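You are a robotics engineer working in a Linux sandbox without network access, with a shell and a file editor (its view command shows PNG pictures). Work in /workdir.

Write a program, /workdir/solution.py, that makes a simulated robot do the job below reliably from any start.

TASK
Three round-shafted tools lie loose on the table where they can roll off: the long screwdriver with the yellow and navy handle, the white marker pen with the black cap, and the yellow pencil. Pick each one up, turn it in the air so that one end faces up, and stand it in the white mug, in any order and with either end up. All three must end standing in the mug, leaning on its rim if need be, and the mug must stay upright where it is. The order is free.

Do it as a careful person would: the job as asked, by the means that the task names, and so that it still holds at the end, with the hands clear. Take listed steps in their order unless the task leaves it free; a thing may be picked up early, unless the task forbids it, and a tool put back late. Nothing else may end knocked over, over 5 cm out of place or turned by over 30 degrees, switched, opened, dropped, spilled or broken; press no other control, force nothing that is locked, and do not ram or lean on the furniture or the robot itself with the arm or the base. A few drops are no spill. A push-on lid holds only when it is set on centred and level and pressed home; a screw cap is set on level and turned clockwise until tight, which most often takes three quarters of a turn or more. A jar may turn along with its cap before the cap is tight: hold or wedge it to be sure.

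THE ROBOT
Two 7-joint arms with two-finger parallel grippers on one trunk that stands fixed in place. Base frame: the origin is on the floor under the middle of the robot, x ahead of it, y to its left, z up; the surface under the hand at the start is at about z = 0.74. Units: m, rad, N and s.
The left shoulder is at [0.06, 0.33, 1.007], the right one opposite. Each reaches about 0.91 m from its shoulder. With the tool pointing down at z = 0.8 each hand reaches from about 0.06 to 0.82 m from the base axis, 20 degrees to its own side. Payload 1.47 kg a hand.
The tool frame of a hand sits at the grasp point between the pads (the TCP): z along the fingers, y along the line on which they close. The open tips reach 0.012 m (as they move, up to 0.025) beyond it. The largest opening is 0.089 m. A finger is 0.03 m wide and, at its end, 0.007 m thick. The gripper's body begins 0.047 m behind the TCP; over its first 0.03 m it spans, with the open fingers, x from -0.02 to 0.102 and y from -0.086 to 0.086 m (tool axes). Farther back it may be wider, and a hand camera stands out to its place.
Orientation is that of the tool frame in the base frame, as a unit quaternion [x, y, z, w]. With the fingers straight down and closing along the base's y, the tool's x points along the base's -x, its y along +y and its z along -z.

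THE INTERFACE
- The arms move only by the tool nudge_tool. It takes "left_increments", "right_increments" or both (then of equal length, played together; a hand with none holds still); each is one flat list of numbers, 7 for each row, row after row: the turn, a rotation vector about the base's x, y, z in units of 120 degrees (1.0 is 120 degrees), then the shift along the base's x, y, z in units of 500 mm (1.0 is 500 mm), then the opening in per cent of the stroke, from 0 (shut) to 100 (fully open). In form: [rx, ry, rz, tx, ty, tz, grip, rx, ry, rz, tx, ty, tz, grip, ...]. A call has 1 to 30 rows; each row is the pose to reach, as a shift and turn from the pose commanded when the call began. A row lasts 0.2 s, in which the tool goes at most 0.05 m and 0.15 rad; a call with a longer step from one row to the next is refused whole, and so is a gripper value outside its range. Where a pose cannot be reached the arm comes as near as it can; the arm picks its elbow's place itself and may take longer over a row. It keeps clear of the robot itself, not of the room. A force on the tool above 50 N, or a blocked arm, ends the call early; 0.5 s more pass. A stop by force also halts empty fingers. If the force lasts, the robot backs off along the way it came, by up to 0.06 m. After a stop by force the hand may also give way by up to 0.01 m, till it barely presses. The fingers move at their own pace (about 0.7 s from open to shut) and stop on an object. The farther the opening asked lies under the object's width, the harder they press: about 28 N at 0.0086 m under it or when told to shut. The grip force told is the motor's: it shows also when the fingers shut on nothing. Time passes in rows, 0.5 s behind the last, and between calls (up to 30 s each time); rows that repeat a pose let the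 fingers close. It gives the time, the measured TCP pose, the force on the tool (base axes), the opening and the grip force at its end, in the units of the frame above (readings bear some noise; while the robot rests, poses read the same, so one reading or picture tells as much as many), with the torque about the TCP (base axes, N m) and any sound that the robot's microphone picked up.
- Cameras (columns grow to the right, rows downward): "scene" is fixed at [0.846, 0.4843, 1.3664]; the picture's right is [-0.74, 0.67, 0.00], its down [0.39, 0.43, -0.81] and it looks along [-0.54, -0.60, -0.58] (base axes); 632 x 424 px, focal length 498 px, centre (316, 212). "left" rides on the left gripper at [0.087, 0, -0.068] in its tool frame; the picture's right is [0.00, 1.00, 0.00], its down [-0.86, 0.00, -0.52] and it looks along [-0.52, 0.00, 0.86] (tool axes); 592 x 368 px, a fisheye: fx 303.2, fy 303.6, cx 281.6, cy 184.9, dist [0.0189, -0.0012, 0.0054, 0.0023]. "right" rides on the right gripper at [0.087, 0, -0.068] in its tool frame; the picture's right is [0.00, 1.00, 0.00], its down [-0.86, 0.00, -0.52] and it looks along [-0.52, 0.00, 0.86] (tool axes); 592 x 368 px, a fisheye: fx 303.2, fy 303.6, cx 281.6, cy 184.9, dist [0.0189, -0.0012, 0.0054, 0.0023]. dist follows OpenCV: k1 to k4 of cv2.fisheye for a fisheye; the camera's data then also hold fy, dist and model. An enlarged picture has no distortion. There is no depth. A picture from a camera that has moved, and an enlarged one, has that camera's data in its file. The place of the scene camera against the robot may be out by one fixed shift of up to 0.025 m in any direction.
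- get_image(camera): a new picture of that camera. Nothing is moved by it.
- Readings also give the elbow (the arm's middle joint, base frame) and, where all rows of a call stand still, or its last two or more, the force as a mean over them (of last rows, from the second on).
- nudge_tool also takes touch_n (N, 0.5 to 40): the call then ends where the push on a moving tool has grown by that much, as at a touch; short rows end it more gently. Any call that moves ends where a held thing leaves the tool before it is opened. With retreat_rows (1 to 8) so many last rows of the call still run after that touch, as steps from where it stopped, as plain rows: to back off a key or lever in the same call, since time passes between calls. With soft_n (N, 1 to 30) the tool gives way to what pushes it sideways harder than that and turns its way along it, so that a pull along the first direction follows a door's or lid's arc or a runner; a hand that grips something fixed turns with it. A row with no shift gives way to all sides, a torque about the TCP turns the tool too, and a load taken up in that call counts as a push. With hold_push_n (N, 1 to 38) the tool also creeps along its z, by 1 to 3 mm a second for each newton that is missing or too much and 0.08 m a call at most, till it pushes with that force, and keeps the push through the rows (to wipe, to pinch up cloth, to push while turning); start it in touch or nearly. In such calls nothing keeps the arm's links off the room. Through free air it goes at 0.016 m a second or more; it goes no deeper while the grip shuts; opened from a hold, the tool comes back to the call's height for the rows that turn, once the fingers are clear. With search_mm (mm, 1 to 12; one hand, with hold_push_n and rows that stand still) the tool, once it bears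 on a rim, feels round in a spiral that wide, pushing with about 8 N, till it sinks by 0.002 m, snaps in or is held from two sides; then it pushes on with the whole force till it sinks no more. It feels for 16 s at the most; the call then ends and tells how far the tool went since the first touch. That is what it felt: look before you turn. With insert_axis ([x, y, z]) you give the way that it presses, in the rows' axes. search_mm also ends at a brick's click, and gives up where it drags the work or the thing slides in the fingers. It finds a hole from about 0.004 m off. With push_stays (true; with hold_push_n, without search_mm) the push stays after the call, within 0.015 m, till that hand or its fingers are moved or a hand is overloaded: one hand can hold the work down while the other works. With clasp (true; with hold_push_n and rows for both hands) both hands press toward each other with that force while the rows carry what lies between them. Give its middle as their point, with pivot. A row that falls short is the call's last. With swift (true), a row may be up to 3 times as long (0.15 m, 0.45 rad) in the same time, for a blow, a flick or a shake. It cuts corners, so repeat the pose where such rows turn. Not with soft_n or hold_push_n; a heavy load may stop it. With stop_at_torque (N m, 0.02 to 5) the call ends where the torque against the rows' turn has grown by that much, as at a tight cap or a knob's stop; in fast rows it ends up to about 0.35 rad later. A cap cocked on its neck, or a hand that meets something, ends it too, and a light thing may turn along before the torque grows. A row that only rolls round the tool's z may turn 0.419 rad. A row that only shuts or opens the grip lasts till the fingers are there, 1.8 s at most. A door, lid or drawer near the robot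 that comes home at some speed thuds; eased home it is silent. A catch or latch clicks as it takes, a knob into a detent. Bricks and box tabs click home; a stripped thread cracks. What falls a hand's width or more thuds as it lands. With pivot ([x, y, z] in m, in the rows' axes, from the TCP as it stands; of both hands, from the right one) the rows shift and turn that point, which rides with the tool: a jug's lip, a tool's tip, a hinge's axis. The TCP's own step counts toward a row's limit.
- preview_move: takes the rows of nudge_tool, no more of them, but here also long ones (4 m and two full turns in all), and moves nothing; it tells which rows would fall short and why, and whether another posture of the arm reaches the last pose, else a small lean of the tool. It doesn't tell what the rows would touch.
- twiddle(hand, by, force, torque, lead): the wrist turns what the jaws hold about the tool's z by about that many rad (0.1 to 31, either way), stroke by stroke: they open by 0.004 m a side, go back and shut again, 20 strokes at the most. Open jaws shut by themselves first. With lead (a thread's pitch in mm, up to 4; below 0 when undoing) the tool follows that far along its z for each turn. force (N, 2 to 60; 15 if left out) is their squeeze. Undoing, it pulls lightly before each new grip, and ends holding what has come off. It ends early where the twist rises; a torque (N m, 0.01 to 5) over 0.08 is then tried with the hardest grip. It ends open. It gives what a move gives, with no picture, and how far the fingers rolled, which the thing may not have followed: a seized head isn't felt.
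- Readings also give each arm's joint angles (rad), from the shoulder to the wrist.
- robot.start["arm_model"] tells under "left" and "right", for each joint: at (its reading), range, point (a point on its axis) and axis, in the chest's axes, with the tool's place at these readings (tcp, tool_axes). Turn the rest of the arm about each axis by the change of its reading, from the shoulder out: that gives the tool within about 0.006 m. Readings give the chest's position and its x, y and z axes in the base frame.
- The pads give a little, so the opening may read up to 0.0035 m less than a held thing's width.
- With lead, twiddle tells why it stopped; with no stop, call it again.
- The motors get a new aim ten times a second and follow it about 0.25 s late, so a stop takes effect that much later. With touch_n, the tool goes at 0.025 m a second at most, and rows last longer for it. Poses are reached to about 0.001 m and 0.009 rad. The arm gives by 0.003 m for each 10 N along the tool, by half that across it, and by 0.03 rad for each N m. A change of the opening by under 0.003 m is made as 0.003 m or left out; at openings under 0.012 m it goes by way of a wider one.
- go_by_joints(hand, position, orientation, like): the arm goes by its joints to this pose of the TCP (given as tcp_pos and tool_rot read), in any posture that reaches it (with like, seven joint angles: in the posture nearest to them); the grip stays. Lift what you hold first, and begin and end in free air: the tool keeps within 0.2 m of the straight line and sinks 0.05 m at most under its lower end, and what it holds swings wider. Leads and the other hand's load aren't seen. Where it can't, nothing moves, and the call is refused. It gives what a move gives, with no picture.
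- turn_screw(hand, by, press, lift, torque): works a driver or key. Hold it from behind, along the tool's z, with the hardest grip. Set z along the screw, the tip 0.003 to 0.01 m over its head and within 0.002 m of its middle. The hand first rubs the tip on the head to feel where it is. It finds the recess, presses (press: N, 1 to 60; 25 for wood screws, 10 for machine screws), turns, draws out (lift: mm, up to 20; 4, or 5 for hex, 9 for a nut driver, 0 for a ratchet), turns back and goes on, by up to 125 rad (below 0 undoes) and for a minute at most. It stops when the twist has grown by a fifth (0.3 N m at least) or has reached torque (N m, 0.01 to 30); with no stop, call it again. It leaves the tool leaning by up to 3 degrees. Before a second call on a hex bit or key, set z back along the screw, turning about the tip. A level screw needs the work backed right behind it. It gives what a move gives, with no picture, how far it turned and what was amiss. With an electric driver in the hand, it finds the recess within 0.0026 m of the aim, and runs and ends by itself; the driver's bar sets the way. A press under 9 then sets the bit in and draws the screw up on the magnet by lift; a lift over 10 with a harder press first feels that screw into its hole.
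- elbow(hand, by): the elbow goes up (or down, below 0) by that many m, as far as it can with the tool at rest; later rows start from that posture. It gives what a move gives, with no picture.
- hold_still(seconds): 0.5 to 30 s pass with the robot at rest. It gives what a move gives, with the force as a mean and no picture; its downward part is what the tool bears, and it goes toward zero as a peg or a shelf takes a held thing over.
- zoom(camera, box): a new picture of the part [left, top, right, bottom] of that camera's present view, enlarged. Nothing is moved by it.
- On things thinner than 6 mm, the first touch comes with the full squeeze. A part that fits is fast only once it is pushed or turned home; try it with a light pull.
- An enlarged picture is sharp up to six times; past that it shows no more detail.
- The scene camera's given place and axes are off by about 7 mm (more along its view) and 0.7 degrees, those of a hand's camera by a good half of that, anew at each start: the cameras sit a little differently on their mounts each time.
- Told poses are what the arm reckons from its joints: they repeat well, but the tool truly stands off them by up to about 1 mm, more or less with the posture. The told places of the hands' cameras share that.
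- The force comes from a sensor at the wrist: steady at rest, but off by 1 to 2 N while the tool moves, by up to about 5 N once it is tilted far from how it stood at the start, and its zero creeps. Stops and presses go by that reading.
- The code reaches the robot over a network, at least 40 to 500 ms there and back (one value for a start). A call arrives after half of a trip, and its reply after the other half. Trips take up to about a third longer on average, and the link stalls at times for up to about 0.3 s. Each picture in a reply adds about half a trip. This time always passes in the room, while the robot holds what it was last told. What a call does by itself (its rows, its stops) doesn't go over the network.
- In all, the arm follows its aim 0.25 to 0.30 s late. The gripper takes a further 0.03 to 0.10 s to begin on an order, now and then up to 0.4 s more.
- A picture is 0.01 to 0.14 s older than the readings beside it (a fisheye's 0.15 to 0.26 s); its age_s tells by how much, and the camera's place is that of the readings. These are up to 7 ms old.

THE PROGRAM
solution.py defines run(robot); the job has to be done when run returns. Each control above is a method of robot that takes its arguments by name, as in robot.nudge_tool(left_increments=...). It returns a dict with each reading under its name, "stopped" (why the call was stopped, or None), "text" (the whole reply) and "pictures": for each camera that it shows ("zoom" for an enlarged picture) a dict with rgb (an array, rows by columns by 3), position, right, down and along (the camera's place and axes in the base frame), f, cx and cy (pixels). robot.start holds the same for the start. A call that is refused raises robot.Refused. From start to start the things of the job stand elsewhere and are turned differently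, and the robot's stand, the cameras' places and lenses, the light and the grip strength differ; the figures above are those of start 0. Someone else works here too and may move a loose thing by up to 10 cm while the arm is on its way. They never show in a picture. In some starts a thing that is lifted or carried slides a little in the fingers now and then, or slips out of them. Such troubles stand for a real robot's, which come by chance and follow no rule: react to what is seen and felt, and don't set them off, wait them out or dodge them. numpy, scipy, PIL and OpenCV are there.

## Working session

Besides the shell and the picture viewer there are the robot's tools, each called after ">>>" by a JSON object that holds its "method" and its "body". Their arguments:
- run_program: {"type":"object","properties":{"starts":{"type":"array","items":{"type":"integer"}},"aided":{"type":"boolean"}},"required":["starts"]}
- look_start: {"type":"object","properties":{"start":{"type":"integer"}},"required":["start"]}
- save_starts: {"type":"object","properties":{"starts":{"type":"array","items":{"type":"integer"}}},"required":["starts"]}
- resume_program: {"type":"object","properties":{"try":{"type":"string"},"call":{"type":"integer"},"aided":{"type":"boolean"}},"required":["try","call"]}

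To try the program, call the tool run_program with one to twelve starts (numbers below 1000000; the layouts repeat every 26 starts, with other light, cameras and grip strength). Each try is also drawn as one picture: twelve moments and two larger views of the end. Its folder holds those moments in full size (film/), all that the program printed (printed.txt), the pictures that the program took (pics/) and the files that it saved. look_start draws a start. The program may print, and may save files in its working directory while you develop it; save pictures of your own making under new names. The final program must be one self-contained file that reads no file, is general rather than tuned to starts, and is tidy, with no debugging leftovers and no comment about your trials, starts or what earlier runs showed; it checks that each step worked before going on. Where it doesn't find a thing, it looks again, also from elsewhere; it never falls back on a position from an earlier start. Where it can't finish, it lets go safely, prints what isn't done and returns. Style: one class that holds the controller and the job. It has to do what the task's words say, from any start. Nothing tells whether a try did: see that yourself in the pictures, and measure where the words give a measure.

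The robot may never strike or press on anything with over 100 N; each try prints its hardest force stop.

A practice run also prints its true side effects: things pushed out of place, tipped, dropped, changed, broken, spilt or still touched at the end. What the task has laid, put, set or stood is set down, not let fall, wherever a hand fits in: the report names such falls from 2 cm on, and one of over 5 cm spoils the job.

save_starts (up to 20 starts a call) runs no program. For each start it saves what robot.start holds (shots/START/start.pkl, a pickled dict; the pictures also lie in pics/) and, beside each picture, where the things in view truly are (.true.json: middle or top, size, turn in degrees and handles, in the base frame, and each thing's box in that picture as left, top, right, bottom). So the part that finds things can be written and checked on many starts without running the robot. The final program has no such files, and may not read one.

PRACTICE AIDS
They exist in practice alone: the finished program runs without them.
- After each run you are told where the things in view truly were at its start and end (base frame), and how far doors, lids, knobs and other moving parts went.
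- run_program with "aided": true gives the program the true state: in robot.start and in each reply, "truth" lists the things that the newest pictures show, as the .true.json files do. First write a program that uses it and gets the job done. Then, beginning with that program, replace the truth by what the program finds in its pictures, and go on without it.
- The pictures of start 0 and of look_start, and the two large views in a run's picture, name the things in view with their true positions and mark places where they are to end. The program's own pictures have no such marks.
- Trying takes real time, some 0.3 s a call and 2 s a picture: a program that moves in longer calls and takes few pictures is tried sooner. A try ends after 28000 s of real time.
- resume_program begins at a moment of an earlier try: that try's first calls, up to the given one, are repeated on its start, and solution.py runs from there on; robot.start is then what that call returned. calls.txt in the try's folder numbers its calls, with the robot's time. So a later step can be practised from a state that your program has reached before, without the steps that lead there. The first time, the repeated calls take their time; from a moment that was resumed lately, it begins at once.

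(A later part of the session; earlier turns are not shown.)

```bash
cd /workdir; cat src/d_job.py
```

```text
    def find_standing(self, tool, views):
        """Where a tool stands in the mug according to these views, or None.

        Rows of (foot, crossing of the rim's plane) are searched; the place where the tool
        was left counts a little more than the others.
        """
        leeway = MUG_INNER + 0.001 - radius_at(tool, [0.005, MUG_HEIGHT])
        rise = MUG_HEIGHT - MUG_FLOOR
        left_at = np.ones(4)
        if tool in self.standing:
            left_at = (along(self.standing[tool], [0, rise]) - self.mug)[:, :2].ravel()

        def places(rows):
            foot = np.insert(rows[..., :2], 2, MUG_FLOOR, -1)
            return Place(self.mug + foot, unit(np.insert(rows[..., 2:], 2, MUG_HEIGHT, -1) - foot))

        def merit(rows):
            offsets = np.linalg.norm(rows.reshape(-1, 2, 2), axis=-1)
            return (self.likeness(tool, places(rows), views, True, True) - shortfall(leeway, offsets, 0.015).sum(-1)
                    + 0.05 / (1 + (((rows - left_at) / 0.006) ** 2).sum(-1)))

        spots = direction(self.random.uniform(0, 2 * np.pi, (4000, 2)))[..., :2] * leeway[:, None]
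        spots[1500:] *= np.sqrt(self.random.random((2500, 2, 1)))
        spots[3600:, 1] = spots[3600:, 0]
        row, score = self.optimise(merit, np.vstack([left_at, spots.reshape(-1, 4)]), [0.006, 0.006, 0.003, 0.003])
        return places(row) if score > tool.proof else None

    def measure_hold(self, hand, views):
        """Finds how the tool sits in the fingers now, as it may have slid or turned."""
        tool, hold = self.held[hand]
        pose = self.pose(hand)

        def merit(rows):
            change = ((rows - hold) / [0.005, 0.06, 0.004]) ** 2
            return (self.likeness(tool, carried(pose, Hold(*rows.T)), views, True)
                    - 0.02 * np.tanh(change[:, :2]).sum(-1) - 0.01 * change[:, 2])

        seeds = np.vstack([self.scatter(np.array(hold), [0.01, 0.1, 0.004], 500),
                           self.scatter(np.array(hold), [0.06, 0.8, 0.008], 2500)])
        row, score = self.optimise(merit, seeds, [0.004, 0.03, 0.002])
        if score < 0.2:
            raise RuntimeError(f"the {tool.name} can't be made out in the fingers")
        self.held[hand] = tool, Hold(*row)

    # ---- Looking ----

    def shoot(self, hand):
        return self.raw_view(hand, self.call("get_image", camera=hand)["pictures"][hand])

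    def look(self, hand, target, heading, back, height, aside=0.0):
        """A view of a target from as near to the given camera place as the hand can safely get."""
        wish = np.array([heading, back, height, aside])
        leeway = np.array([0.45, 0.15, 0.1, 0.05])
        rows = self.scatter(wish, leeway, 400)
        heading, back, height, aside = rows.T
        pitch = np.arctan2(height, back) - 0.42
        x, z = direction(heading, np.pi / 2 - pitch), direction(heading, -pitch)
        turn = np.stack([x, np.cross(z, x), z], -1)
        camera = target - back[:, None] * direction(heading) + height[:, None] * UP + aside[:, None] * turn[..., 1]
        poses = self.pose_of(hand, camera - turn @ CAMERA, turn)
        stretch = np.linalg.norm(poses[:, :3] - WRIST_BACK * z - self.shoulder[hand], axis=-1) + WRIST_ASIDE
        cost = ((((rows - wish) / leeway) ** 2).sum(-1) + 10 * self.strain(hand, poses)
                + shortfall(ARM_REACH - 0.03, stretch, 0.02) + shortfall(self.room(hand, poses), 0.05, 0.005))
        self.grip[hand] = STROKE
        self.travel(hand, poses[cost.argmin()])
        return self.develop(self.shoot(hand))

    def look_down(self, hand, spot):
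        """Two views of a spot on the bench, from either side of it."""
        self.park(OTHER[hand])
        target = np.r_[spot[:2], self.table]
        back = np.clip(np.linalg.norm((target - self.shoulder[hand])[:2]) - 0.58, -0.1, 0.25)
        views = [self.look(hand, target, self.outward(hand, target), back, 0.3, aside) for aside in (0.1, -0.1)]
        self.map_heights(views)
        return views

    def nearer_hand(self, point):
        return min(SIDE, key=lambda hand: np.linalg.norm(point - self.shoulder[hand]))

    @property
    def worker(self):
        """The hand that stands the tools in the mug."""
        return self.nearer_hand(self.mug)

    def survey(self):
        """Scans the bench with both hands, calibrates their cameras and notes where everything is."""
        views = [self.shoot(hand) for hand in SIDE]
        for hand, side in SIDE.items():
            for x, y, *attitude in SURVEY:
                pose = np.array([x, y, self.table + 0.28, *attitude]) * [1, side, 1, side, 1, side]
                self.attempt(self.travel, hand, pose)
                views.append(self.shoot(hand))
            self.attempt(self.park, hand)
        self.calibrate(views)
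        views = [self.develop(view) for view in views]
        self.map_heights(views)
        self.mug = self.find_mug(views)
        for tool in TOOLS:
            self.lying[tool] = self.find_lying(tool, views)

    def search(self, find, hint=None):
        """Yields what find makes of views of the hinted spot, and then of the rest of the bench."""
        spots = [np.array([x, y, self.table]) for x, y in product((0.48, 0.75), (0.0, 0.3, -0.3, -0.6))]
        if hint is not None:
            spots = [hint] + sorted(spots, key=lambda spot: np.linalg.norm(spot - hint))
        for spot in spots:
            yield find(self.look_down(self.nearer_hand(spot), spot))

    def look_at_mug(self, helper, high, swing):
        """A view of the mug and the air over it from the helper's side, clear of the other arm."""
        target = self.mug + 0.14 * UP
        heading = self.outward(OTHER[helper], target) - SIDE[helper] * (0.8 if high else 1.35) + swing
        return self.look(helper, target, heading, *((0.21, 0.26) if high else (0.27, 0.21)))

    def inspect_mug(self, tools, swing=0.0):
        """Finds the mug anew, and which of these tools stand in it; returns the views.

        The working hand is in front of the mug; if it is empty, its camera is used as well.
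        """
        worker = self.worker
        for turn in SWINGS:
            order = (True, False) if self.held[worker] else (False, True)
            views = [self.look_at_mug(OTHER[worker], high, swing + turn) for high in order]
            if not self.held[worker]:
                views.append(self.develop(self.shoot(worker)))
            found = self.find_mug(views)
            if found is None:
                continue
            moved, self.mug = found - self.mug, found
            if np.linalg.norm(moved) > 0.008:
                self.standing = {tool: Place(foot + moved, axis) for tool, (foot, axis) in self.standing.items()}
            if np.linalg.norm(moved) < 0.03:
                places = {tool: self.find_standing(tool, views) for tool in tools}
                self.standing = {tool: place for tool, place in places.items() if place is not None}
                return views
        raise RuntimeError("the mug can't be made out")

    def locate(self, tool):
        """Looks for a tool where it was last, then in the mug, then all over the bench."""
        for count, place in enumerate(self.search(partial(self.find_lying, tool), self.last_seen.get(tool))):
            self.lying[tool] = place
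            if place is not None:
                return
            if count == 0 and tool in self.last_seen:
                self.park(OTHER[self.worker])
                self.look(self.worker, self.mug + 0.14 * UP, self.outward(self.worker, self.mug), 0.28, 0.2)
                self.inspect_mug([*self.standing, tool], SWINGS[1])
                if tool in self.standing:
                    return
        self.steps[tool] += MAX_STEPS // 2
        raise RuntimeError(f"the {tool.name} is nowhere to be seen")

    # ---- Planning ----

    def bench_without(self, tool, place):
        """The height map without a tool that lies at this place."""
        offsets = bench_grid(COARSE, 0)[..., :2] - place.foot[:2]
        stations = np.clip(offsets @ place.axis[:2], -0.004, length_of(tool) + 0.004)
        apart = np.linalg.norm(offsets - stations[..., None] * place.axis[:2], axis=-1)
        return np.where(apart < radius_at(tool, stations, 0.008) + 0.007, 0, self.heights)

    def hold_on_table(self, tool, station, angle):
        """The hold in which the lowest corner of the fingers almost meets the table."""
        bite = radius_at(tool, tool.balance) - 0.001
        return Hold(station, angle, 0.025 - (bite - 0.015 * abs(np.sin(angle))) / abs(np.cos(angle)))

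    def grasp_pose(self, hand, place, hold):
        return self.pose_holding(hand, place, hold, -np.sign(np.cos(hold.angle))[..., None] * UP)

    def grasp_opening(self, tool, station):
        return 2 * float(radius_at(tool, station, 0.015)) + 0.02

    def grasp_cost(self, hand, poses, opening, chart):
        """A cost, under 1 where a hand can reach these poses from above without touching anything."""
        chart = cv2.dilate(chart, np.ones((3, 3)))
        return (self.strain(hand, poses) + self.strain(hand, raised(poses, HOVER))
                + shortfall(self.headroom(hand, poses, opening, np.minimum(chart, CLUTTER)), -0.002, 0.02)
                + 0.3 * ramp(-self.headroom(hand, poses, opening + 0.008, chart), 0.002, 0.15)
                + shortfall(self.hand_gap(hand, poses, opening, self.mug_balls()), 0.02, 0.006)
                + shortfall(self.hand_gap(hand, raised(poses, HOVER), STROKE, self.mug_balls()), 0.02, 0.006))

    def plan_grasp(self, hand, tool, place, to_stand):
        """The best hold on a lying tool and its cost: one to stand it up with, or one to shift it."""
        if to_stand:
            stations, angles = np.meshgrid([0, 0.003], [0, -0.04, -0.08, 0.04])
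            extra = (stations / 0.01) ** 2 + (angles / 0.2) ** 2
            stations, angles = stations + tool.grip, angles + tool.lean
        else:
            stations, leans, flips = np.meshgrid(np.arange(0.02, min(length_of(tool) - 0.019, 0.14), 0.008),
                                                 np.arange(-0.45, 0.35, 0.075), [0, 1])
            uneven = abs(radius_at(tool, stations - 0.016) - radius_at(tool, stations + 0.016))
            extra = ((stations - tool.balance) / 0.06) ** 2 + 3 * leans ** 2 + 150 * uneven
            angles = np.where(flips, np.pi + leans, leans)
        holds = self.hold_on_table(tool, stations.ravel(), angles.ravel())
        poses = self.grasp_pose(hand, place, holds)
        opening = self.grasp_opening(tool, tool.grip if to_stand else tool.balance)
        cost = (self.grasp_cost(hand, poses, opening, self.bench_without(tool, place)) + extra.ravel()
                + 0.03 * (poses[:, 5] - self.outward(hand, poses)) ** 2)
        for snag in self.snags:
            cost += 0.7 * ramp(np.linalg.norm(poses[:, :2] - snag[:2], axis=-1), 0.03, 0.01)
        return Hold(*(values[cost.argmin()] for values in holds)), cost.min()

    def plan_spot(self, hand, tool, hold, source):
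        """A free place, near the source, to lay a held tool so that it can be picked up for standing."""
        worker = self.worker
        final = self.hold_on_table(tool, tool.grip, tool.lean)
        stations, sizes = beads(tool, 0.015)
        margins = cv2.distanceTransform((self.heights == 0).astype(np.uint8), cv2.DIST_L2, 5) * COARSE
        rims = cv2.distanceTransform((self.heights < LEVELS[-1]).astype(np.uint8), cv2.DIST_L2, 5) * COARSE

        def places(rows):
            axis = direction(rows[..., 2])
            level = np.full_like(rows[..., :1], self.table + radius_at(tool, tool.balance))
            return Place(np.concatenate([rows[..., :2], level], -1) - tool.balance * axis, axis)

        def merit(rows):
            spots = places(rows)
            points = along(spots, stations)
            laying, taking = self.grasp_pose(hand, spots, hold), self.grasp_pose(worker, spots, final)
            stretch = np.linalg.norm(self.wrist(worker, taking) - self.shoulder[worker], axis=-1)
            return -(shortfall((read_map(margins, points) - sizes).min(-1), 0.03, 0.01)
                     + shortfall(read_map(rims, points).min(-1), 0.1, 0.1)
                     + shortfall(self.from_mug(points).min(-1), 0.1, 0.03)
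                     + self.grasp_cost(hand, laying, self.grasp_opening(tool, hold.station), self.heights)
                     + 2 * self.grasp_cost(worker, taking, self.grasp_opening(tool, tool.grip) + 0.02, self.heights)
                     + shortfall(ARM_REACH - 0.04, stretch, 0.03)
                     + 0.1 * (taking[:, 5] - self.outward(worker, taking)) ** 2
                     + 0.03 * (laying[:, 5] - self.pose(hand)[5]) ** 2
                     + np.linalg.norm(rows[:, :2] - source[:2], axis=-1))

        seeds = self.scatter(np.array([0.55, 0.0, 0.0]), [0.25, 0.35, np.pi], 3000)
        return places(self.optimise(merit, seeds, [0.02, 0.02, 0.2], rounds=5, brood=200)[0])

    def plan_waiting_pose(self, hand):
        """A pose that holds the tool upright just before the mug, where the other camera sees both."""
        hold = self.held[hand][1]
        wish = np.array([self.outward(hand, self.mug), 0.1, 0.02])
        leeway = np.array([0.4, 0.05, 0.03])
        rows = self.scatter(wish, leeway, 200)
        ahead = direction(rows[:, 0])
        lean = np.clip(hold.angle, 0.2, 0.5) - hold.angle
        place = Place(self.mug - rows[:, 1:2] * ahead + (MUG_HEIGHT + rows[:, 2:]) * UP,
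                      direction(rows[:, 0], np.pi / 2 - lean))
        poses = self.pose_holding(hand, place, hold, ahead)
        cost = ((((rows - wish) / leeway) ** 2).sum(-1) + 10 * self.strain(hand, poses)
                + shortfall(self.room(hand, poses), 0.04, 0.005))
        return poses[cost.argmin()]

    def plan_insertion(self, hand, earlier=None):
        """Rows of (foot, lean, heading) are searched for the way into the mug with the most room.

        Returns the best row, the hand's pose with the tool on the mug's floor, and the tool's axis.
        """
        tool, hold = self.held[hand]
        outward = self.outward(hand, self.mug)
        size = radius_at(tool, 0.0, MUG_HEIGHT)
        seat = direction(outward + SIDE[hand] * tool.seat)[:2] * (MUG_INNER - size - 0.005)
        opening = self.grasp_opening(tool, hold.station)
        chart = np.minimum(self.heights, CLUTTER)

        def arrange(rows):
            ones = np.ones_like(rows[..., :1])
            place = Place(self.mug + np.concatenate([rows[..., :2], MUG_FLOOR * ones], -1),
                          unit(np.concatenate([rows[..., 2:4], ones], -1)))
            return place, self.pose_holding(hand, place, hold, direction(rows[..., 4]))

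        def obstruction(rows):
            place, poses = arrange(rows)
            gap = MUG_INNER - size - self.from_mug(along(place, [0, MUG_HEIGHT - MUG_FLOOR])).max(-1)
            for other, spot in self.standing.items():
                stations, sizes = beads(other, 0.005)
                apart = np.cross(along(spot, stations) - place.foot[:, None], place.axis[:, None])
                gap = np.minimum(gap, (np.linalg.norm(apart, axis=-1) - sizes - size).min(-1))
            sweep = [shifted(poses, lift * place.axis) for lift in (0, ENTRY / 2, ENTRY)]
            sweep.append(shifted(poses, -0.025 * turn_of(poses)[..., 2]))
            hand_gap = np.min([self.hand_gap(hand, stage, opening, self.mug_balls()) for stage in sweep], axis=0)
            return (shortfall(gap, 0.005, 0.002) + shortfall(hand_gap, 0.008, 0.002)
                    + shortfall(self.headroom(hand, poses, opening, chart), 0.005, 0.004)
                    + 4 * (self.strain(hand, poses) + self.strain(hand, sweep[2])))

        def merit(rows):
            swing = SIDE[hand] * (rows[:, 4] - outward)
            return -(obstruction(rows) + 0.2 * (((rows[:, :2] - seat) / 0.02) ** 2).sum(-1)
                     + ((rows[:, 2:4] / (0.003 / size)) ** 2).sum(-1)
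                     + 0.3 * (swing / 0.5) ** 2 + shortfall(0.45, swing, 0.1))

        if earlier is None:
            seeds = self.scatter(np.r_[0, 0, 0, 0, outward], [0.028, 0.028, 0.25, 0.25, 0.8], 1500)
            seeds[:700, 2:4] *= 0.2
        else:
            seeds = self.scatter(earlier, [0.003, 0.003, 0.03, 0.03, 0.05], 100)
        row, _ = self.optimise(merit, seeds, [0.004, 0.004, 0.04, 0.04, 0.1], rounds=8, brood=150)
        if obstruction(row[None])[0] > 10:
            raise RuntimeError(f"the {tool.name}, as it is held, has no free way into the mug")
        place, pose = arrange(row)
        return row, pose, place.axis

    # ---- The job ----

    def pick(self, hand, tool, hold):
        """Takes a lying tool with this hold and lifts it."""
        self.park(OTHER[hand])
        expected = self.lying.pop(tool)
        self.last_seen[tool] = middle_of(tool, expected)
        self.grip[hand] = STROKE
        self.travel(hand, raised(self.grasp_pose(hand, expected, hold), HOVER))
        place, score = self.refit_lying(tool, [self.develop(self.shoot(hand))], expected, 0.015, 0.1)
        if score < 0.35 or np.linalg.norm(middle_of(tool, place) - self.last_seen[tool]) > 0.018:
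            raise RuntimeError(f"the {tool.name} is no longer where it lay")
        goal = self.grasp_pose(hand, place, hold)
        self.grip[hand] = self.grasp_opening(tool, hold.station)
        self.move(hand, raised(goal, HOVER - 0.01))
        self.snags.append(goal)
        if self.feel(hand, raised(goal, 0.006), 0.005) > 0.005:
            raise RuntimeError(f"the fingers met something beside the {tool.name}")
        self.feel(hand, raised(goal, -0.004), 0.0012)
        self.set_grip(hand, 0, 0.025 - np.interp(self.opening(hand), *TIP_REACH))
        if not -0.005 < self.opening(hand) - 2 * radius_at(tool, hold.station, 0.012) < 0.004:
            raise RuntimeError(f"the fingers did not close on the {tool.name}")
        self.snags.pop()
        self.held[hand] = tool, hold
        self.heights = self.bench_without(tool, expected)
        self.move(hand, raised(self.pose(hand), HOVER), 0.01)

    def lay_down(self, hand):
        """Lays the held tool on a free spot, and lets go once it is down."""
        tool, hold = self.held[hand]
        self.park(OTHER[hand])
        spot = self.plan_spot(hand, tool, hold, self.pose(hand))
        goal = self.grasp_pose(hand, spot, hold)
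        self.last_seen[tool] = middle_of(tool, spot)
        self.travel(hand, raised(goal, HOVER))
        if self.feel(hand, raised(goal, 0.006), 0.005) < 0.002:
            self.feel(hand, raised(goal, -0.01), 0.0012)
        self.set_grip(hand, self.opening(hand) + 0.02)
        self.lying[tool] = spot
        self.move(hand, raised(self.pose(hand), HOVER), 0.01)

    def lower_into_mug(self, hand, swing):
        """Brings the held tool down on the mug's floor; tells whether it got there."""
        self.travel(hand, self.plan_waiting_pose(hand))
        self.measure_hold(hand, self.inspect_mug(list(self.standing), swing))
        row, goal, axis = self.plan_insertion(hand)
        self.travel(hand, shifted(goal, ENTRY * axis))
        view = self.develop(self.shoot(OTHER[hand]))
        mug = self.find_mug([view])
        if mug is None or self.from_mug(mug) > 0.007:
            return False
        self.measure_hold(hand, [view])
        row, goal, axis = self.plan_insertion(hand, row)
        self.travel(hand, shifted(goal, ENTRY * axis))
        if self.feel(hand, shifted(goal, 0.008 * axis), 0.005) > 0.004:
            self.move(hand, shifted(goal, ENTRY * axis), 0.01)
            return False
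        self.feel(hand, shifted(goal, -0.018 * axis), 0.0012)
        return True

    def back_off(self, hand):
        """Draws an empty hand back from what stands in the mug."""
        pose = self.pose(hand)
        self.move(hand, shifted(pose, -0.05 * turn_of(pose)[:, 2]), 0.005)
        self.move(hand, shifted(pose, 0.04 * UP - 0.13 * turn_of(pose)[:, 2]))

    def stand_in_mug(self, hand):
        """Stands the held tool in the mug, lets go, backs off and checks what stands there."""
        tool = self.held[hand][0]
        if not any(self.lower_into_mug(hand, swing) for swing in SWINGS):
            raise RuntimeError(f"the {tool.name} did not go into the mug")
        self.standing[tool] = carried(self.pose(hand), self.held[hand][1])
        self.last_seen[tool] = self.mug - 0.08 * direction(self.outward(hand, self.mug))
        self.set_grip(hand, self.opening(hand) + 0.02)
        self.back_off(hand)
        self.inspect_mug(list(self.standing))

    def advance(self, tool):
        """One step with a tool: finds it, and then stands it in the mug or shifts it to a better place."""
        self.recover()
        if self.mug is None:
            self.mug = next((mug for mug in self.search(self.find_mug) if mug is not None), None)
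        if self.mug is None:
            self.steps = dict.fromkeys(TOOLS, MAX_STEPS)
            raise RuntimeError("the mug is nowhere to be seen")
        if self.lying.get(tool) is None:
            self.locate(tool)
        if tool in self.standing:
            return
        hold, cost = self.plan_grasp(self.worker, tool, self.lying[tool], True)
        if cost < max(1, self.steps[tool] / 2):
            self.pick(self.worker, tool, hold)
            self.stand_in_mug(self.worker)
            return
        plans = {hand: self.plan_grasp(hand, tool, self.lying[tool], False) for hand in SIDE}
        hand = min(SIDE, key=lambda hand: plans[hand][1] + 0.1 * (hand != self.worker))
        self.pick(hand, tool, plans[hand][0])
        self.lay_down(hand)

    def recover(self):
        """Clears up after a failed step: lays down what is held, and takes the hands into free air."""
        for hand in SIDE:
            pose = self.pose(hand)
            if self.held[hand]:
                rise = self.table + MUG_FLOOR + ENTRY - carried(pose, self.held[hand][1]).foot[2]
                self.move(hand, raised(pose, max(rise, 0)), 0.01)
                self.lay_down(hand)
            elif pose[2] < self.table + HOVER - 0.01 and turn_of(pose)[2, 2] < -0.7:
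                self.set_grip(hand, min(self.opening(hand) + 0.02, STROKE))
                self.move(hand, raised(pose, HOVER), 0.01)
            elif self.from_mug(pose) < 0.08 and pose[2] < self.table + 0.3:
                self.back_off(hand)

    def let_go(self, hand):
        """As a last resort, lowers a held tool straight down until it rests, and opens the hand."""
        pose = self.pose(hand)
        self.feel(hand, raised(pose, self.table - pose[2]), 0.005)
        self.set_grip(hand, self.opening(hand) + 0.02)
        self.move(hand, pose, 0.01)

    def run(self):
        self.attempt(self.survey)
        while open_tools := [tool for tool in TOOLS if tool not in self.standing and self.steps[tool] < MAX_STEPS]:
            self.steps[open_tools[0]] += 1
            self.attempt(self.advance, open_tools[0])
        self.attempt(self.recover)
        for hand in SIDE:
            if self.held[hand]:
                self.attempt(self.let_go, hand)
            self.attempt(self.park, hand)
        for tool in TOOLS:
            if tool not in self.standing:
                print(f"Not done: the {tool.name} does not stand in the mug.")


def run(robot):
    ToolStander(robot).run()
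```

```bash
cd /workdir; cat dev/lg.sh; cat src/z_dev.py; ls runs/014_start49 runs/014_start49/film | head -60
```

```text
#!/bin/bash
# lg.sh run [from] [to]: compact log
grep -v get_image /workdir/runs/$1/log.txt | sed -e 's/nudge //' -e 's/, /,/g' -e 's/stopped in row \([0-9]*\) ([a-z]* hand): /STOP\1 /' -e 's/the force on the tool changed by/dF/' -e 's/  */ /g' | cut -c1-${4:-170} | sed -n "${2:-1},${3:-999}p"


# ======== development wrapper ========
import pickle, time, traceback, functools
np.set_printoptions(precision=4, suppress=True, linewidth=200)
NM = {'screwdriver': 'navy-striped screwdriver'}
class Spy:
    def __init__(s, robot):
        s.r = robot; s.start = robot.start; s.Refused = robot.Refused; s.rec = [('start', {}, robot.start)]; s.T = {}; s.f = open('log.txt', 'w'); s.note(robot.start); s.t = 0
    def log(s, *a): print(*a, file=s.f, flush=True)
    def note(s, r):
        for a in r.get('truth') or []: s.T[a['name']] = a
    def __getattr__(s, n):
        f = getattr(s.r, n)
        def g(**k):
            r = f(**k); s.rec.append((n, k, r)); s.note(r); s.t = r.get('time', s.t)
            h = k.get('hand') or k.get('camera') or ('left' if 'left_increments' in k else 'right')
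            if n == 'nudge_tool' or n == 'go_by_joints' or n == 'elbow':
                s.log(f"  #{len(s.rec)-1} {n[:5]} {h[0]} n={len(k.get(h+'_increments',[]))//7} t={s.t:.1f} p={r[h+'_tcp_pos']} F={r[h+'_wrist_force']} w={r[h+'_gripper_width']} q={np.round(r[h+'_joint angles'],2).tolist()}", 'touch' if 'touch_n' in k else '', r['stopped'] or '', 'SHORT' if 'out of reach' in r['text'] or 'short' in r['text'] else '', *[l for l in r['text'].split('\n') if 'sound' in l or 'heard' in l])
            else: s.log(f"  #{len(s.rec)-1} {n} {h}")
            return r
        return g
def true_place(tool, T):
    t = T.get(NM.get(tool.name, tool.name))
    if not t: return None
    return np.array(t['centre']), t.get('yaw'), t.get('tilt'), t.get('foot_top_z')
def versus(tool, p, T):
    if p is None: return 'None'
    c = p.foot + p.axis * length_of(tool) / 2; t = true_place(tool, T)
    o = f"c={c} yaw={np.degrees(bearing(p.axis)):.1f} el={np.degrees(np.arcsin(p.axis[2])):.1f}"
    if t: o += f" ERR={np.round((c-t[0])*1000,1)} tyaw={t[1]} ttilt={t[2]} z={t[3]}"
    return o
def instrument(j, spy):
    last = {}
    def wrap_(name, show=None, before=None):
        f = getattr(j, name)
        def g(*a, **k):
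            if before: spy.log(f'> {name}', before(*a))
            t0 = time.process_time()
            try: r = f(*a, **k)
            except RuntimeError as e:
                if not hasattr(e, 'said'): e.said = 1; spy.log('!!!', name, e, 'score', last.get('s'))
                raise
            if show:
                o = show(r, *a)
                if o: spy.log(f'{name}:', o, f'({time.process_time()-t0:.1f}s)')
            return r
        setattr(j, name, g)
    def mug(r, *a):
        t = spy.T.get('mug'); e = ''
        if t and r is not None: e = np.round((r - np.array(t['centre']) + 0.019 * direction(np.radians(t['yaw'])))[:2] * 1000, 1), t['centre'], t['tilt']
        return f"{r} s={last['s']:.2f} ERR={e}"
    wrap_('optimise', lambda r, *a: last.update(s=r[1]))
    wrap_('calibrate', lambda r, *a: f"table={j.table:.4f} {[np.round(m.ravel()*1000,1) for m in j.mount.values()]}")
    wrap_('find_mug', mug)
    wrap_('find_lying', lambda r, t, *a: f"{t.name} s={last['s']:.2f} {versus(t, r, spy.T)}")
    wrap_('refit_lying', lambda r, t, v, *a: len(v) == 1 and f"{t.name} s={r[1]:.2f} {versus(t, r[0], spy.T)}")
    wrap_('find_standing', lambda r, t, *a: f"{t.name} s={last['s']:.2f} {versus(t, r, spy.T)}" + (f" foot={np.round((r.foot-j.mug)[:2]*1000,1)}" if r else ''))
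    wrap_('measure_hold', lambda r, h, *a: f"{np.array(j.held[h][1])} s={last['s']:.2f} {versus(j.held[h][0], carried(j.pose(h), j.held[h][1]), spy.T)}")
    wrap_('plan_grasp', lambda r, h, t, p, st: f"{h} {t.name} stand={st} {np.array(r[0])} cost={r[1]:.2f}")
    wrap_('plan_spot', lambda r, h, t, *a: f"{versus(t, r, {})} merit={last['s']:.2f}")
    wrap_('plan_insertion', lambda r, *a: f"{r[0]} merit={last['s']:.2f} pose={r[1]}")
    wrap_('pick', before=lambda h, t, hold: f"{h} {t.name} {np.array(hold)}")
    for n in ('lay_down', 'stand_in_mug', 'locate'): wrap_(n, before=lambda a: getattr(a, 'name', a))
    wrap_('plan_path', lambda r, *a: (lambda b: abs(b).max() > 1e-6 and f"bulge={np.round(b,2)} merit={last['s']:.2f}")(r[20] - (r[0] + r[-1]) / 2))
    for n in ('follow', 'move', 'travel', 'advance', 'call'): wrap_(n)
def run(robot):
    if 'arm_model' not in robot.start: robot.start['arm_model'] = pickle.load(open('/workdir/shots/0/start.pkl', 'rb'))['arm_model']
    spy = Spy(robot); j = ToolStander(spy); instrument(j, spy)
    try: j.run()
    except Exception: spy.log(traceback.format_exc()); print('CRASH', traceback.format_exc()[-400:])
    pickle.dump(spy.rec, open('rec.pkl', 'wb'))
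runs/014_start49:
calls.txt
film
film.png
log.txt
pics
printed.txt
rec.pkl
solution.py

runs/014_start49/film:
00_0s.png
01_21s.png
02_52s.png
03_73s.png
04_95s.png
05_124s.png
06_149s.png
07_188s.png
08_231s.png
09_270s.png
10_340s.png
11_397s.png
```

```bash
cd /workdir; dev/lg.sh 014_start49 1 130 190
```

```text
 #3 l n=24 t=6.9 p=[0.4496,0.2199,1.02] F=[0.0,-0.5,-0.2] w=0.0889 q=[0.63,-0.34,-0.62,2.29,0.52,1.16,-1.76] 
 #5 l n=23 t=13.0 p=[0.6809,0.2001,1.0201] F=[0.5,-0.7,0.4] w=0.0889 q=[0.63,0.2,-0.43,1.87,-0.06,0.56,0.08] 
 #7 l n=9 t=16.4 p=[0.4998,0.2002,1.02] F=[0.1,-0.3,0.1] w=0.0889 q=[0.66,-0.07,-0.36,1.96,-0.03,1.24,0.11] 
 #9 l n=14 t=20.8 p=[0.5489,0.5081,1.0402] F=[0.1,-0.8,0.0] w=0.0889 q=[0.35,0.19,-0.78,1.66,0.14,1.35,-0.1] 
 #10 r n=24 t=26.6 p=[0.4501,-0.2204,1.0202] F=[-0.2,-0.3,-0.1] w=0.0889 q=[0.77,-0.37,-0.74,2.29,0.47,1.14,-1.72] 
 #12 r n=23 t=32.7 p=[0.6802,-0.1999,1.0198] F=[0.5,-0.4,-0.2] w=0.0889 q=[0.73,0.21,-0.53,1.87,-0.03,0.56,0.06] 
 #14 r n=9 t=36.1 p=[0.4995,-0.1996,1.0203] F=[0.7,-0.1,-0.1] w=0.0889 q=[0.77,-0.08,-0.47,1.96,-0.04,1.24,0.12] 
 #16 r n=14 t=40.5 p=[0.5489,-0.5092,1.0398] F=[0.3,-0.3,0.2] w=0.0889 q=[0.45,0.22,-0.91,1.65,0.18,1.36,-0.13] 
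calibrate: table=0.7377 [array([-0.1, 2. ,-0.4,14.6, 2.3, 7.4]),array([-0.8, 0. , 2.3, 0.2, 2.7,-0.6])] (1.1s)
find_mug: [0.8177 0.1298 0.7377] s=0.73 ERR= (0.4s)
find_lying: screwdriver s=0.70 c=[0.5711 0.1004 0.7527] yaw=-34.2 el=0.0 (1.7s)
find_lying: marker pen s=0.75 c=[ 0.4594 -0.1161 0.7467] yaw=-0.4 el=0.0 (2.3s)
find_lying: pencil s=0.78 c=[ 0.6845 -0.3581 0.7415] yaw=156.9 el=0.0 (1.0s)
plan_grasp: left screwdriver stand=True [0.14 0.28 0.0147] cost=9.69 (0.0s)
plan_grasp: left screwdriver stand=False [0.06 0. 0.011] cost=0.39 (0.0s)
plan_grasp: right screwdriver stand=False [0.06 0. 0.011] cost=0.45 (0.0s)
> pick left screwdriver [0.06 0. 0.011]
 #17 l n=18 t=51.9 p=[0.511,0.1406,0.8532] F=[-0.4,-0.3,0.2] w=0.0889 q=[0.78,0.23,-0.39,2.13,0.11,0.81,-0.27] 
refit_lying: screwdriver s=0.60 c=[0.5689 0.1006 0.7527] yaw=-34.7 el=0.0 (0.1s)
 #19 l n=2 t=53.9 p=[0.51,0.142,0.8441] F=[-0.2,-0.4,0.4] w=0.0499 q=[0.76,0.24,-0.38,2.14,0.13,0.78,-0.31] 
 #20 l n=15 t=57.9 p=[0.5098,0.141,0.7689] F=[0.0,-0.5,0.3] w=0.0499 q=[0.72,0.41,-0.32,2.17,0.22,0.6,-0.36] touch 
 #21 l n=8 t=60.3 p=[0.5097,0.1419,0.763] F=[-0.1,-0.1,0.5] w=0.0499 q=[0.71,0.42,-0.31,2.17,0.23,0.58,-0.37] touch STOP7 dF as much as was asked; the commanded pose now lies on the row's li
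 #22 l n=3 t=61.9 p=[0.5093,0.1421,0.7651] F=[-0.3,-0.4,0.3] w=0.0297 q=[0.71,0.41,-0.31,2.17,0.22,0.58,-0.37] 
 #23 l n=10 t=64.8 p=[0.5099,0.1423,0.8553] F=[-0.3,-0.5,-0.8] w=0.0297 q=[0.74,0.22,-0.36,2.13,0.1,0.81,-0.28] 
> lay_down left
plan_spot: c=[0.5636 0.1391 0.7527] yaw=1.6 el=0.0 merit=-0.13 (0.3s)
 #24 l n=13 t=68.7 p=[0.4909,0.1369,0.8532] F=[0.0,-0.3,-0.9] w=0.0297 q=[0.81,0.18,-0.4,2.19,0.1,0.79,0.38] 
 #25 l n=17 t=73.0 p=[0.4918,0.1367,0.77] F=[-0.2,-0.1,-0.5] w=0.0297 q=[0.8,0.37,-0.38,2.22,0.25,0.58,0.27] touch 
 #26 l n=14 t=75.2 p=[0.4923,0.1367,0.7652] F=[-0.9,-0.4,0.9] w=0.0297 q=[0.8,0.39,-0.37,2.22,0.26,0.57,0.26] touch STOP6 dF as much as was asked; the commanded pose now lies on the row's li
 #27 l n=3 t=77.0 p=[0.4923,0.1367,0.7652] F=[-0.3,-0.2,0.5] w=0.0495 q=[0.8,0.39,-0.37,2.22,0.26,0.57,0.26] 
 #28 l n=10 t=79.9 p=[0.4919,0.1373,0.8553] F=[0.0,-0.3,0.0] w=0.0495 q=[0.84,0.18,-0.43,2.19,0.1,0.8,0.37] 
plan_grasp: left screwdriver stand=True [0.14 0.28 0.0147] cost=0.00 (0.0s)
> pick left screwdriver [0.14 0.28 0.0147]
 #29 l n=5 t=81.8 p=[0.5755,0.1392,0.8571] F=[-0.6,-0.1,-0.1] w=0.0889 q=[0.6,0.62,-0.37,1.51,0.3,1.33,0.18] 
refit_lying: screwdriver s=0.72 c=[0.5647 0.1369 0.7527] yaw=1.2 el=0.0 (0.1s)
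 #31 l n=2 t=84.4 p=[0.5769,0.1369,0.8469] F=[-0.7,-0.1,-0.1] w=0.0255 q=[0.6,0.64,-0.36,1.51,0.3,1.32,0.17] 
 #32 l n=15 t=88.4 p=[0.5768,0.1376,0.7726] F=[-0.4,-0.2,0.0] w=0.0255 q=[0.6,0.75,-0.35,1.56,0.36,1.17,0.13] touch 
 #33 l n=9 t=90.6 p=[0.5765,0.1368,0.7684] F=[-0.8,0.0,0.5] w=0.0255 q=[0.6,0.76,-0.35,1.56,0.36,1.16,0.13] touch STOP7 dF as much as was asked; the commanded pose now lies on the row's line
 #34 l n=3 t=92.3 p=[0.5765,0.1368,0.7685] F=[-0.6,0.0,0.2] w=0.0064 q=[0.6,0.76,-0.35,1.56,0.36,1.16,0.13] 
 #35 l n=10 t=95.2 p=[0.5766,0.1369,0.8584] F=[-0.5,-0.2,-1.4] w=0.0064 q=[0.6,0.62,-0.37,1.5,0.3,1.34,0.17] 
> stand_in_mug left
 #36 l n=30 t=102.2 p=[0.7075,0.1594,0.9968] F=[1.2,-0.7,-0.4] w=0.0064 q=[-0.18,0.5,0.55,2.17,0.18,-0.78,-0.35] 
plan_path: bulge=[-0.02 -0.01 0.03 -0.16 -0.23 -0.01] merit=-0.16 (0.4s)
 #37 r n=24 t=108.3 p=[0.6351,-0.0077,1.0434] F=[0.1,-0.5,-0.6] w=0.0889 q=[0.57,0.26,-0.21,2.15,-0.51,-0.5,0.42] 
 #39 r n=11 t=112.1 p=[0.6915,-0.0551,0.9877] F=[0.2,-0.4,-0.5] w=0.0889 q=[0.08,0.81,-0.04,1.5,-1.33,-1.0,0.84] 
find_mug: [0.8174 0.127 0.7377] s=0.91 ERR= (0.1s)
measure_hold: [0.1438 0.2961 0.0147] s=0.49 c=[0.7213 0.1557 0.981 ] yaw=156.9 el=89.2 (0.1s)
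plan_insertion: [ 0.0144 -0.0036 0.0011 0.0011 -0.2722] merit=-0.00 pose=[ 0.8185 0.1273 0.8928 -0.343 -1.2268 -0.2712] (0.1s)
plan_path: bulge=[0. 0. 0.03 0. 0. 0. ] merit=-0.02 (0.5s)
 #41 l n=9 t=116.3 p=[0.8185,0.1276,1.0022] F=[1.2,-1.0,-0.3] w=0.0064 q=[0.0,0.76,0.42,1.64,0.25,-0.52,-0.48] 
find_mug: [0.8171 0.1268 0.7377] s=0.73 ERR= (0.0s)
measure_hold: [0.143 0.3083 0.0154] s=0.52 c=[0.8329 0.1235 0.9868] yaw=164.3 el=88.9 (0.1s)
plan_insertion: [ 0.0145 -0.0039 -0.0001 -0.0006 -0.2732] merit=-0.00 pose=[ 0.8177 0.127 0.8924 -0.3404 -1.2157 -0.2737] (0.0s)
 #43 l n=2 t=118.4 p=[0.8171,0.1266,1.0032] F=[1.2,-0.6,-0.4] w=0.0064 q=[0.02,0.74,0.4,1.64,0.28,-0.49,-0.49] 
 #44 l n=21 t=123.5 p=[0.8185,0.1274,0.9001] F=[1.2,-0.6,-0.3] w=0.0064 q=[-0.02,0.99,0.46,1.59,0.14,-0.67,-0.49] touch 
 #45 l n=22 t=127.1 p=[0.8179,0.1268,0.8892] F=[1.2,-0.6,0.9] w=0.0064 q=[-0.02,1.02,0.46,1.58,0.13,-0.68,-0.48] touch STOP13 dF as much as was asked; the commanded pose now lies on the row'
 #46 l n=3 t=128.9 p=[0.8179,0.1268,0.8893] F=[1.4,-0.7,0.6] w=0.026 q=[-0.01,1.01,0.46,1.58,0.14,-0.67,-0.49] 
 #47 l n=11 t=132.0 p=[0.7722,0.1395,0.9048] F=[1.3,-0.8,0.6] w=0.026 q=[-0.08,0.87,0.49,1.83,0.13,-0.77,-0.45] 
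 #48 l n=8 t=134.5 p=[0.6984,0.1601,0.9691] F=[1.6,-0.7,0.7] w=0.026 q=[-0.2,0.53,0.56,2.2,0.14,-0.8,-0.35] 
 #49 r n=4 t=136.3 p=[0.694,-0.1064,0.9932] F=[0.0,-0.7,-0.4] w=0.0889 q=[-0.01,0.87,-0.04,1.44,-1.37,-1.14,0.84] 
 #51 r n=11 t=140.1 p=[0.6624,-0.0081,1.0177] F=[0.2,-0.5,-0.3] w=0.0889 q=[0.41,0.4,-0.1,2.03,-0.66,-0.56,0.49] 
find_mug: [0.8175 0.1266 0.7377] s=0.78 ERR= (0.2s)
find_standing: screwdriver s=0.49 c=[0.8293 0.1206 0.8766] yaw=-139.4 el=88.6 foot=[14.3 -3.9] (0.4s)
plan_grasp: left marker pen stand=True [0.116 0.31 0.0214] cost=0.07 (0.0s)
> pick left marker pen [0.116 0.31 0.0214]
plan_path: bulge=[-0. -0.01 -0.06 -0.38 -0.06 0.33] merit=-0.43 (0.5s)
 #54 r n=28 t=149.0 p=[0.5489,-0.5081,1.0382] F=[0.4,0.0,0.0] w=0.0889 q=[-0.29,0.14,-0.07,1.66,0.0,1.34,-0.01] 
 #55 l n=23 t=154.8 p=[0.5147,-0.1157,0.8575] F=[-0.5,0.2,0.1] w=0.0889 q=[1.01,1.05,-0.7,0.89,0.74,1.64,0.46] 
refit_lying: marker pen s=0.54 c=[ 0.4573 -0.1148 0.7467] yaw=-0.4 el=0.0 (0.1s)
 #57 l n=2 t=157.4 p=[0.5129,-0.1153,0.8468] F=[-0.6,-0.2,-0.3] w=0.0363 q=[1.01,1.05,-0.69,0.91,0.74,1.62,0.45] 
 #58 l n=15 t=161.3 p=[0.513,-0.1151,0.7733] F=[-0.5,-0.2,-0.2] w=0.0363 q=[1.04,1.14,-0.69,0.98,0.8,1.5,0.4] touch 
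 #59 l n=9 t=163.7 p=[0.5132,-0.1152,0.7678] F=[-0.5,-0.3,0.1] w=0.0363 q=[1.04,1.15,-0.69,0.98,0.8,1.49,0.4] touch STOP7 dF as much as was asked; the commanded pose now lies on the row's li
 #60 l n=3 t=165.7 p=[0.5132,-0.1152,0.7686] F=[-0.1,0.0,1.8] w=0.0205 q=[1.03,1.15,-0.69,0.98,0.8,1.49,0.4] 
 #61 l n=10 t=167.9 p=[0.5126,-0.1156,0.8419] F=[-0.2,0.2,-0.5] w=0.0 q=[1.02,1.05,-0.69,0.92,0.74,1.61,0.45] STOP8 the held thing left the tool; the commanded pose is now the measured one 
!!! follow the marker pen slipped out of the fingers score 0.5405773240238095
> locate marker pen
 #62 l n=28 t=174.4 p=[0.5485,0.5087,1.0378] F=[0.0,-0.2,-0.1] w=0.0889 q=[0.71,0.35,-1.25,1.66,0.34,1.39,-0.24] 
 #63 r n=14 t=178.2 p=[0.5254,-0.1938,0.9615] F=[-0.1,-0.6,0.1] w=0.0889 q=[0.04,-0.01,0.24,2.09,0.03,0.97,-0.23] 
 #65 r n=10 t=181.8 p=[0.43,-0.0174,0.9613] F=[0.0,-0.5,-0.1] w=0.0889 q=[0.25,-0.01,0.46,2.09,-0.02,0.96,0.22] 
find_lying: marker pen s=0.67 c=[ 0.4687 -0.1232 0.7467] yaw=-0.9 el=0.0 (0.4s)
plan_grasp: left marker pen stand=True [0.116 0.27 0.0209] cost=0.18 (0.0s)
> pick left marker pen [0.116 0.27 0.0209]
 #67 r n=22 t=188.3 p=[0.5486,-0.5091,1.0381] F=[0.0,-0.1,0.2] w=0.0889 q=[-0.25,0.14,-0.11,1.68,0.02,1.32,-0.01] 
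 #68 l n=28 t=194.9 p=[0.5237,-0.1246,0.8573] F=[-0.7,0.1,0.0] w=0.0889 q=[0.99,1.07,-0.68,0.83,0.72,1.62,0.48] 
refit_lying: marker pen s=0.55 c=[ 0.4663 -0.1223 0.7467] yaw=-0.4 el=0.0 (0.1s)
 #70 l n=2 t=196.9 p=[0.5207,-0.1221,0.8465] F=[-0.5,-0.1,-0.1] w=0.0367 q=[1.0,1.07,-0.67,0.87,0.72,1.61,0.48] 
 #71 l n=15 t=200.8 p=[0.5207,-0.1232,0.7727] F=[-0.2,-0.1,-0.2] w=0.0367 q=[1.02,1.13,-0.64,0.97,0.74,1.44,0.43] touch 
 #72 l n=9 t=203.1 p=[0.5206,-0.1231,0.7675] F=[-0.5,0.1,0.3] w=0.0367 q=[1.01,1.15,-0.63,0.95,0.74,1.44,0.44] touch STOP7 dF as much as was asked; the commanded pose now lies on the row's l
 #73 l n=3 t=205.0 p=[0.5212,-0.1227,0.7687] F=[0.3,0.0,1.5] w=0.0196 q=[1.01,1.15,-0.63,0.95,0.74,1.45,0.44] 
 #74 l n=10 t=207.9 p=[0.5208,-0.1226,0.858] F=[-0.6,-0.3,-0.5] w=0.0191 q=[0.98,1.04,-0.63,0.86,0.68,1.61,0.49] 
> stand_in_mug left
plan_path: bulge=[ 0. -0. 0.03 -0. -0. 0. ] merit=-0.02 (0.7s)
 #75 l n=30 t=215.6 p=[0.7015,0.1577,0.9737] F=[1.2,-0.9,0.5] w=0.0191 q=[0.08,0.51,0.23,2.19,0.06,-0.85,-0.14] 
plan_path: bulge=[ 0. 0.02 -0.02 0.08 -0.02 -0.01] merit=-0.06 (0.6s)
 #76 r n=23 t=221.9 p=[0.5856,0.0209,1.0712] F=[-0.2,-1.3,-0.9] w=0.0889 q=[-0.0,0.29,0.94,2.08,1.07,-0.66,-0.99] 
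 #78 r n=13 t=226.1 p=[0.6829,-0.0582,0.9794] F=[-0.6,-0.3,-0.4] w=0.0889 q=[-0.79,1.21,1.31,2.06,-0.41,-0.3,-0.87] 
find_mug: [0.8175 0.1282 0.7377] s=0.76 ERR= (0.1s)
find_standing: screwdriver s=0.43 c=[0.8277 0.12 0.8766] yaw=-157.1 el=88.5 foot=[13.3 -6.9] (0.3s)
measure_hold: [0.1186 0.2746 0.023 ] s=0.56 c=[0.7234 0.1516 0.9162] yaw=154.3 el=89.5 (0.2s)
plan_insertion: [-0.0099 0.0185 0.0014 -0.0002 -0.2723] merit=-0.00 pose=[ 0.7865 0.1526 0.8695 -0.3482 -1.247 -0.2721] (0.1s)
plan_path: bulge=[0. 0. 0.03 0. 0. 0. ] merit=-0.02 (0.6s)
 #80 l n=8 t=230.6 p=[0.7869,0.1522,0.9802] F=[1.1,-0.9,0.6] w=0.0191 q=[0.07,0.68,0.22,1.83,0.02,-0.65,-0.16] 
find_mug: [0.8169 0.128 0.7377] s=0.65 ERR= (0.1s)
measure_hold: [0.119 0.2753 0.0231] s=0.78 c=[0.8082 0.1464 0.9218] yaw=-56.5 el=89.8 (0.1s)
plan_insertion: [-0.0093 0.0183 0.0001 -0.0015 -0.2546] merit=-0.00 pose=[ 0.7866 0.152 0.87 -0.3256 -1.2534 -0.2556] (0.1s)
 #82 l n=2 t=232.8 p=[0.7867,0.1523,0.9802] F=[1.0,-1.0,0.5] w=0.0191 q=[0.08,0.68,0.21,1.83,0.04,-0.65,-0.16] 
 #83 l n=21 t=237.9 p=[0.7861,0.1519,0.8775] F=[1.4,-0.9,0.3] w=0.0191 q=[0.1,0.93,0.19,1.75,0.01,-0.83,-0.16] touch 
 #84 l n=22 t=241.5 p=[0.7865,0.1515,0.8659] F=[1.6,-0.6,1.0] w=0.0191 q=[0.1,0.97,0.19,1.73,0.0,-0.84,-0.16] touch STOP14 dF as much as was asked; the commanded pose now lies on the row's l
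 #85 l n=3 t=243.4 p=[0.7865,0.1514,0.866] F=[1.4,-0.7,0.7] w=0.0387 q=[0.1,0.97,0.19,1.73,0.0,-0.84,-0.16] 
 #86 l n=12 t=246.8 p=[0.7399,0.1642,0.8795] F=[1.2,-0.8,0.8] w=0.0387 q=[0.08,0.83,0.19,1.96,-0.0,-0.94,-0.15] 
 #87 l n=8 t=249.3 p=[0.6659,0.1827,0.9405] F=[1.4,-0.6,0.7] w=0.0387 q=[0.04,0.52,0.22,2.33,0.0,-0.99,-0.11] 
 #88 r n=6 t=252.0 p=[0.7076,-0.0805,0.967] F=[-1.0,-0.6,-0.6] w=0.0889 q=[-0.87,1.57,1.47,1.88,-0.55,0.11,-1.06] 
 #90 r n=14 t=256.5 p=[0.6556,0.0316,1.0302] F=[-0.7,-0.7,-1.0] w=0.0889 q=[0.27,0.38,0.43,1.98,0.56,-0.35,-0.61] 
find_mug: [0.8168 0.128 0.7377] s=0.63 ERR= (0.2s)
find_standing: screwdriver s=0.48 c=[0.8273 0.1202 0.8767] yaw=-156.3 el=89.3 foot=[12. -7.1] (0.4s)
find_standing: marker pen s=0.41 c=[0.8078 0.1432 0.8115] yaw=-131.2 el=85.9 foot=[-5.9 18.8] (0.3s)
plan_grasp: left pencil stand=True [0.151 0.1 0.0237] cost=1077.31 (0.0s)
plan_grasp: left pencil stand=False [0.132 2.6916 0.0291] cost=343.87 (0.0s)
plan_grasp: right pencil stand=False [0.084 3.1416 0.0222] cost=0.01 (0.0s)
> pick right pencil [0.084 3.1416 0.0222]
plan_path: bulge=[ 0.04 0. -0.04 0.08 0.13 0.17] merit=-0.15 (0.5s)
 #93 l n=23 t=264.8 p=[0.5486,0.5082,1.0378] F=[-0.4,-0.4,0.0] w=0.0889 q=[-0.86,0.16,0.56,1.67,-0.09,1.34,0.07] 
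 #94 r n=21 t=270.0 p=[0.6861,-0.3588,0.8529] F=[-0.4,-0.4,0.3] w=0.0889 q=[0.17,0.66,-0.29,1.48,0.2,1.03,0.24] 
refit_lying: pencil s=0.86 c=[ 0.6838 -0.3563 0.7415] yaw=157.2 el=0.0 (0.1s)
 #96 r n=2 t=272.1 p=[0.686,-0.3576,0.8441] F=[-0.1,-0.6,0.1] w=0.0275 q=[0.16,0.67,-0.28,1.47,0.21,1.03,0.23] 
 #97 r n=15 t=276.0 p=[0.6858,-0.3571,0.7697] F=[-0.4,-0.4,-0.1] w=0.0275 q=[0.18,0.78,-0.28,1.52,0.26,0.87,0.19] touch 
 #98 r n=9 t=278.6 p=[0.6856,-0.3565,0.7644] F=[-0.6,-0.9,0.8] w=0.0275 q=[0.18,0.8,-0.28,1.52,0.26,0.87,0.21] touch STOP9 dF as much as was asked; the commanded pose now lies on the row's l
 #99 r n=3 t=280.5 p=[0.6852,-0.3569,0.7646] F=[-0.5,-0.8,0.3] w=0.0077 q=[0.18,0.8,-0.29,1.52,0.26,0.87,0.21] 
 #100 r n=10 t=283.4 p=[0.6852,-0.3566,0.8549] F=[-0.5,-0.7,-0.2] w=0.0077 q=[0.19,0.66,-0.31,1.46,0.22,1.06,0.23] 
> lay_down right
```

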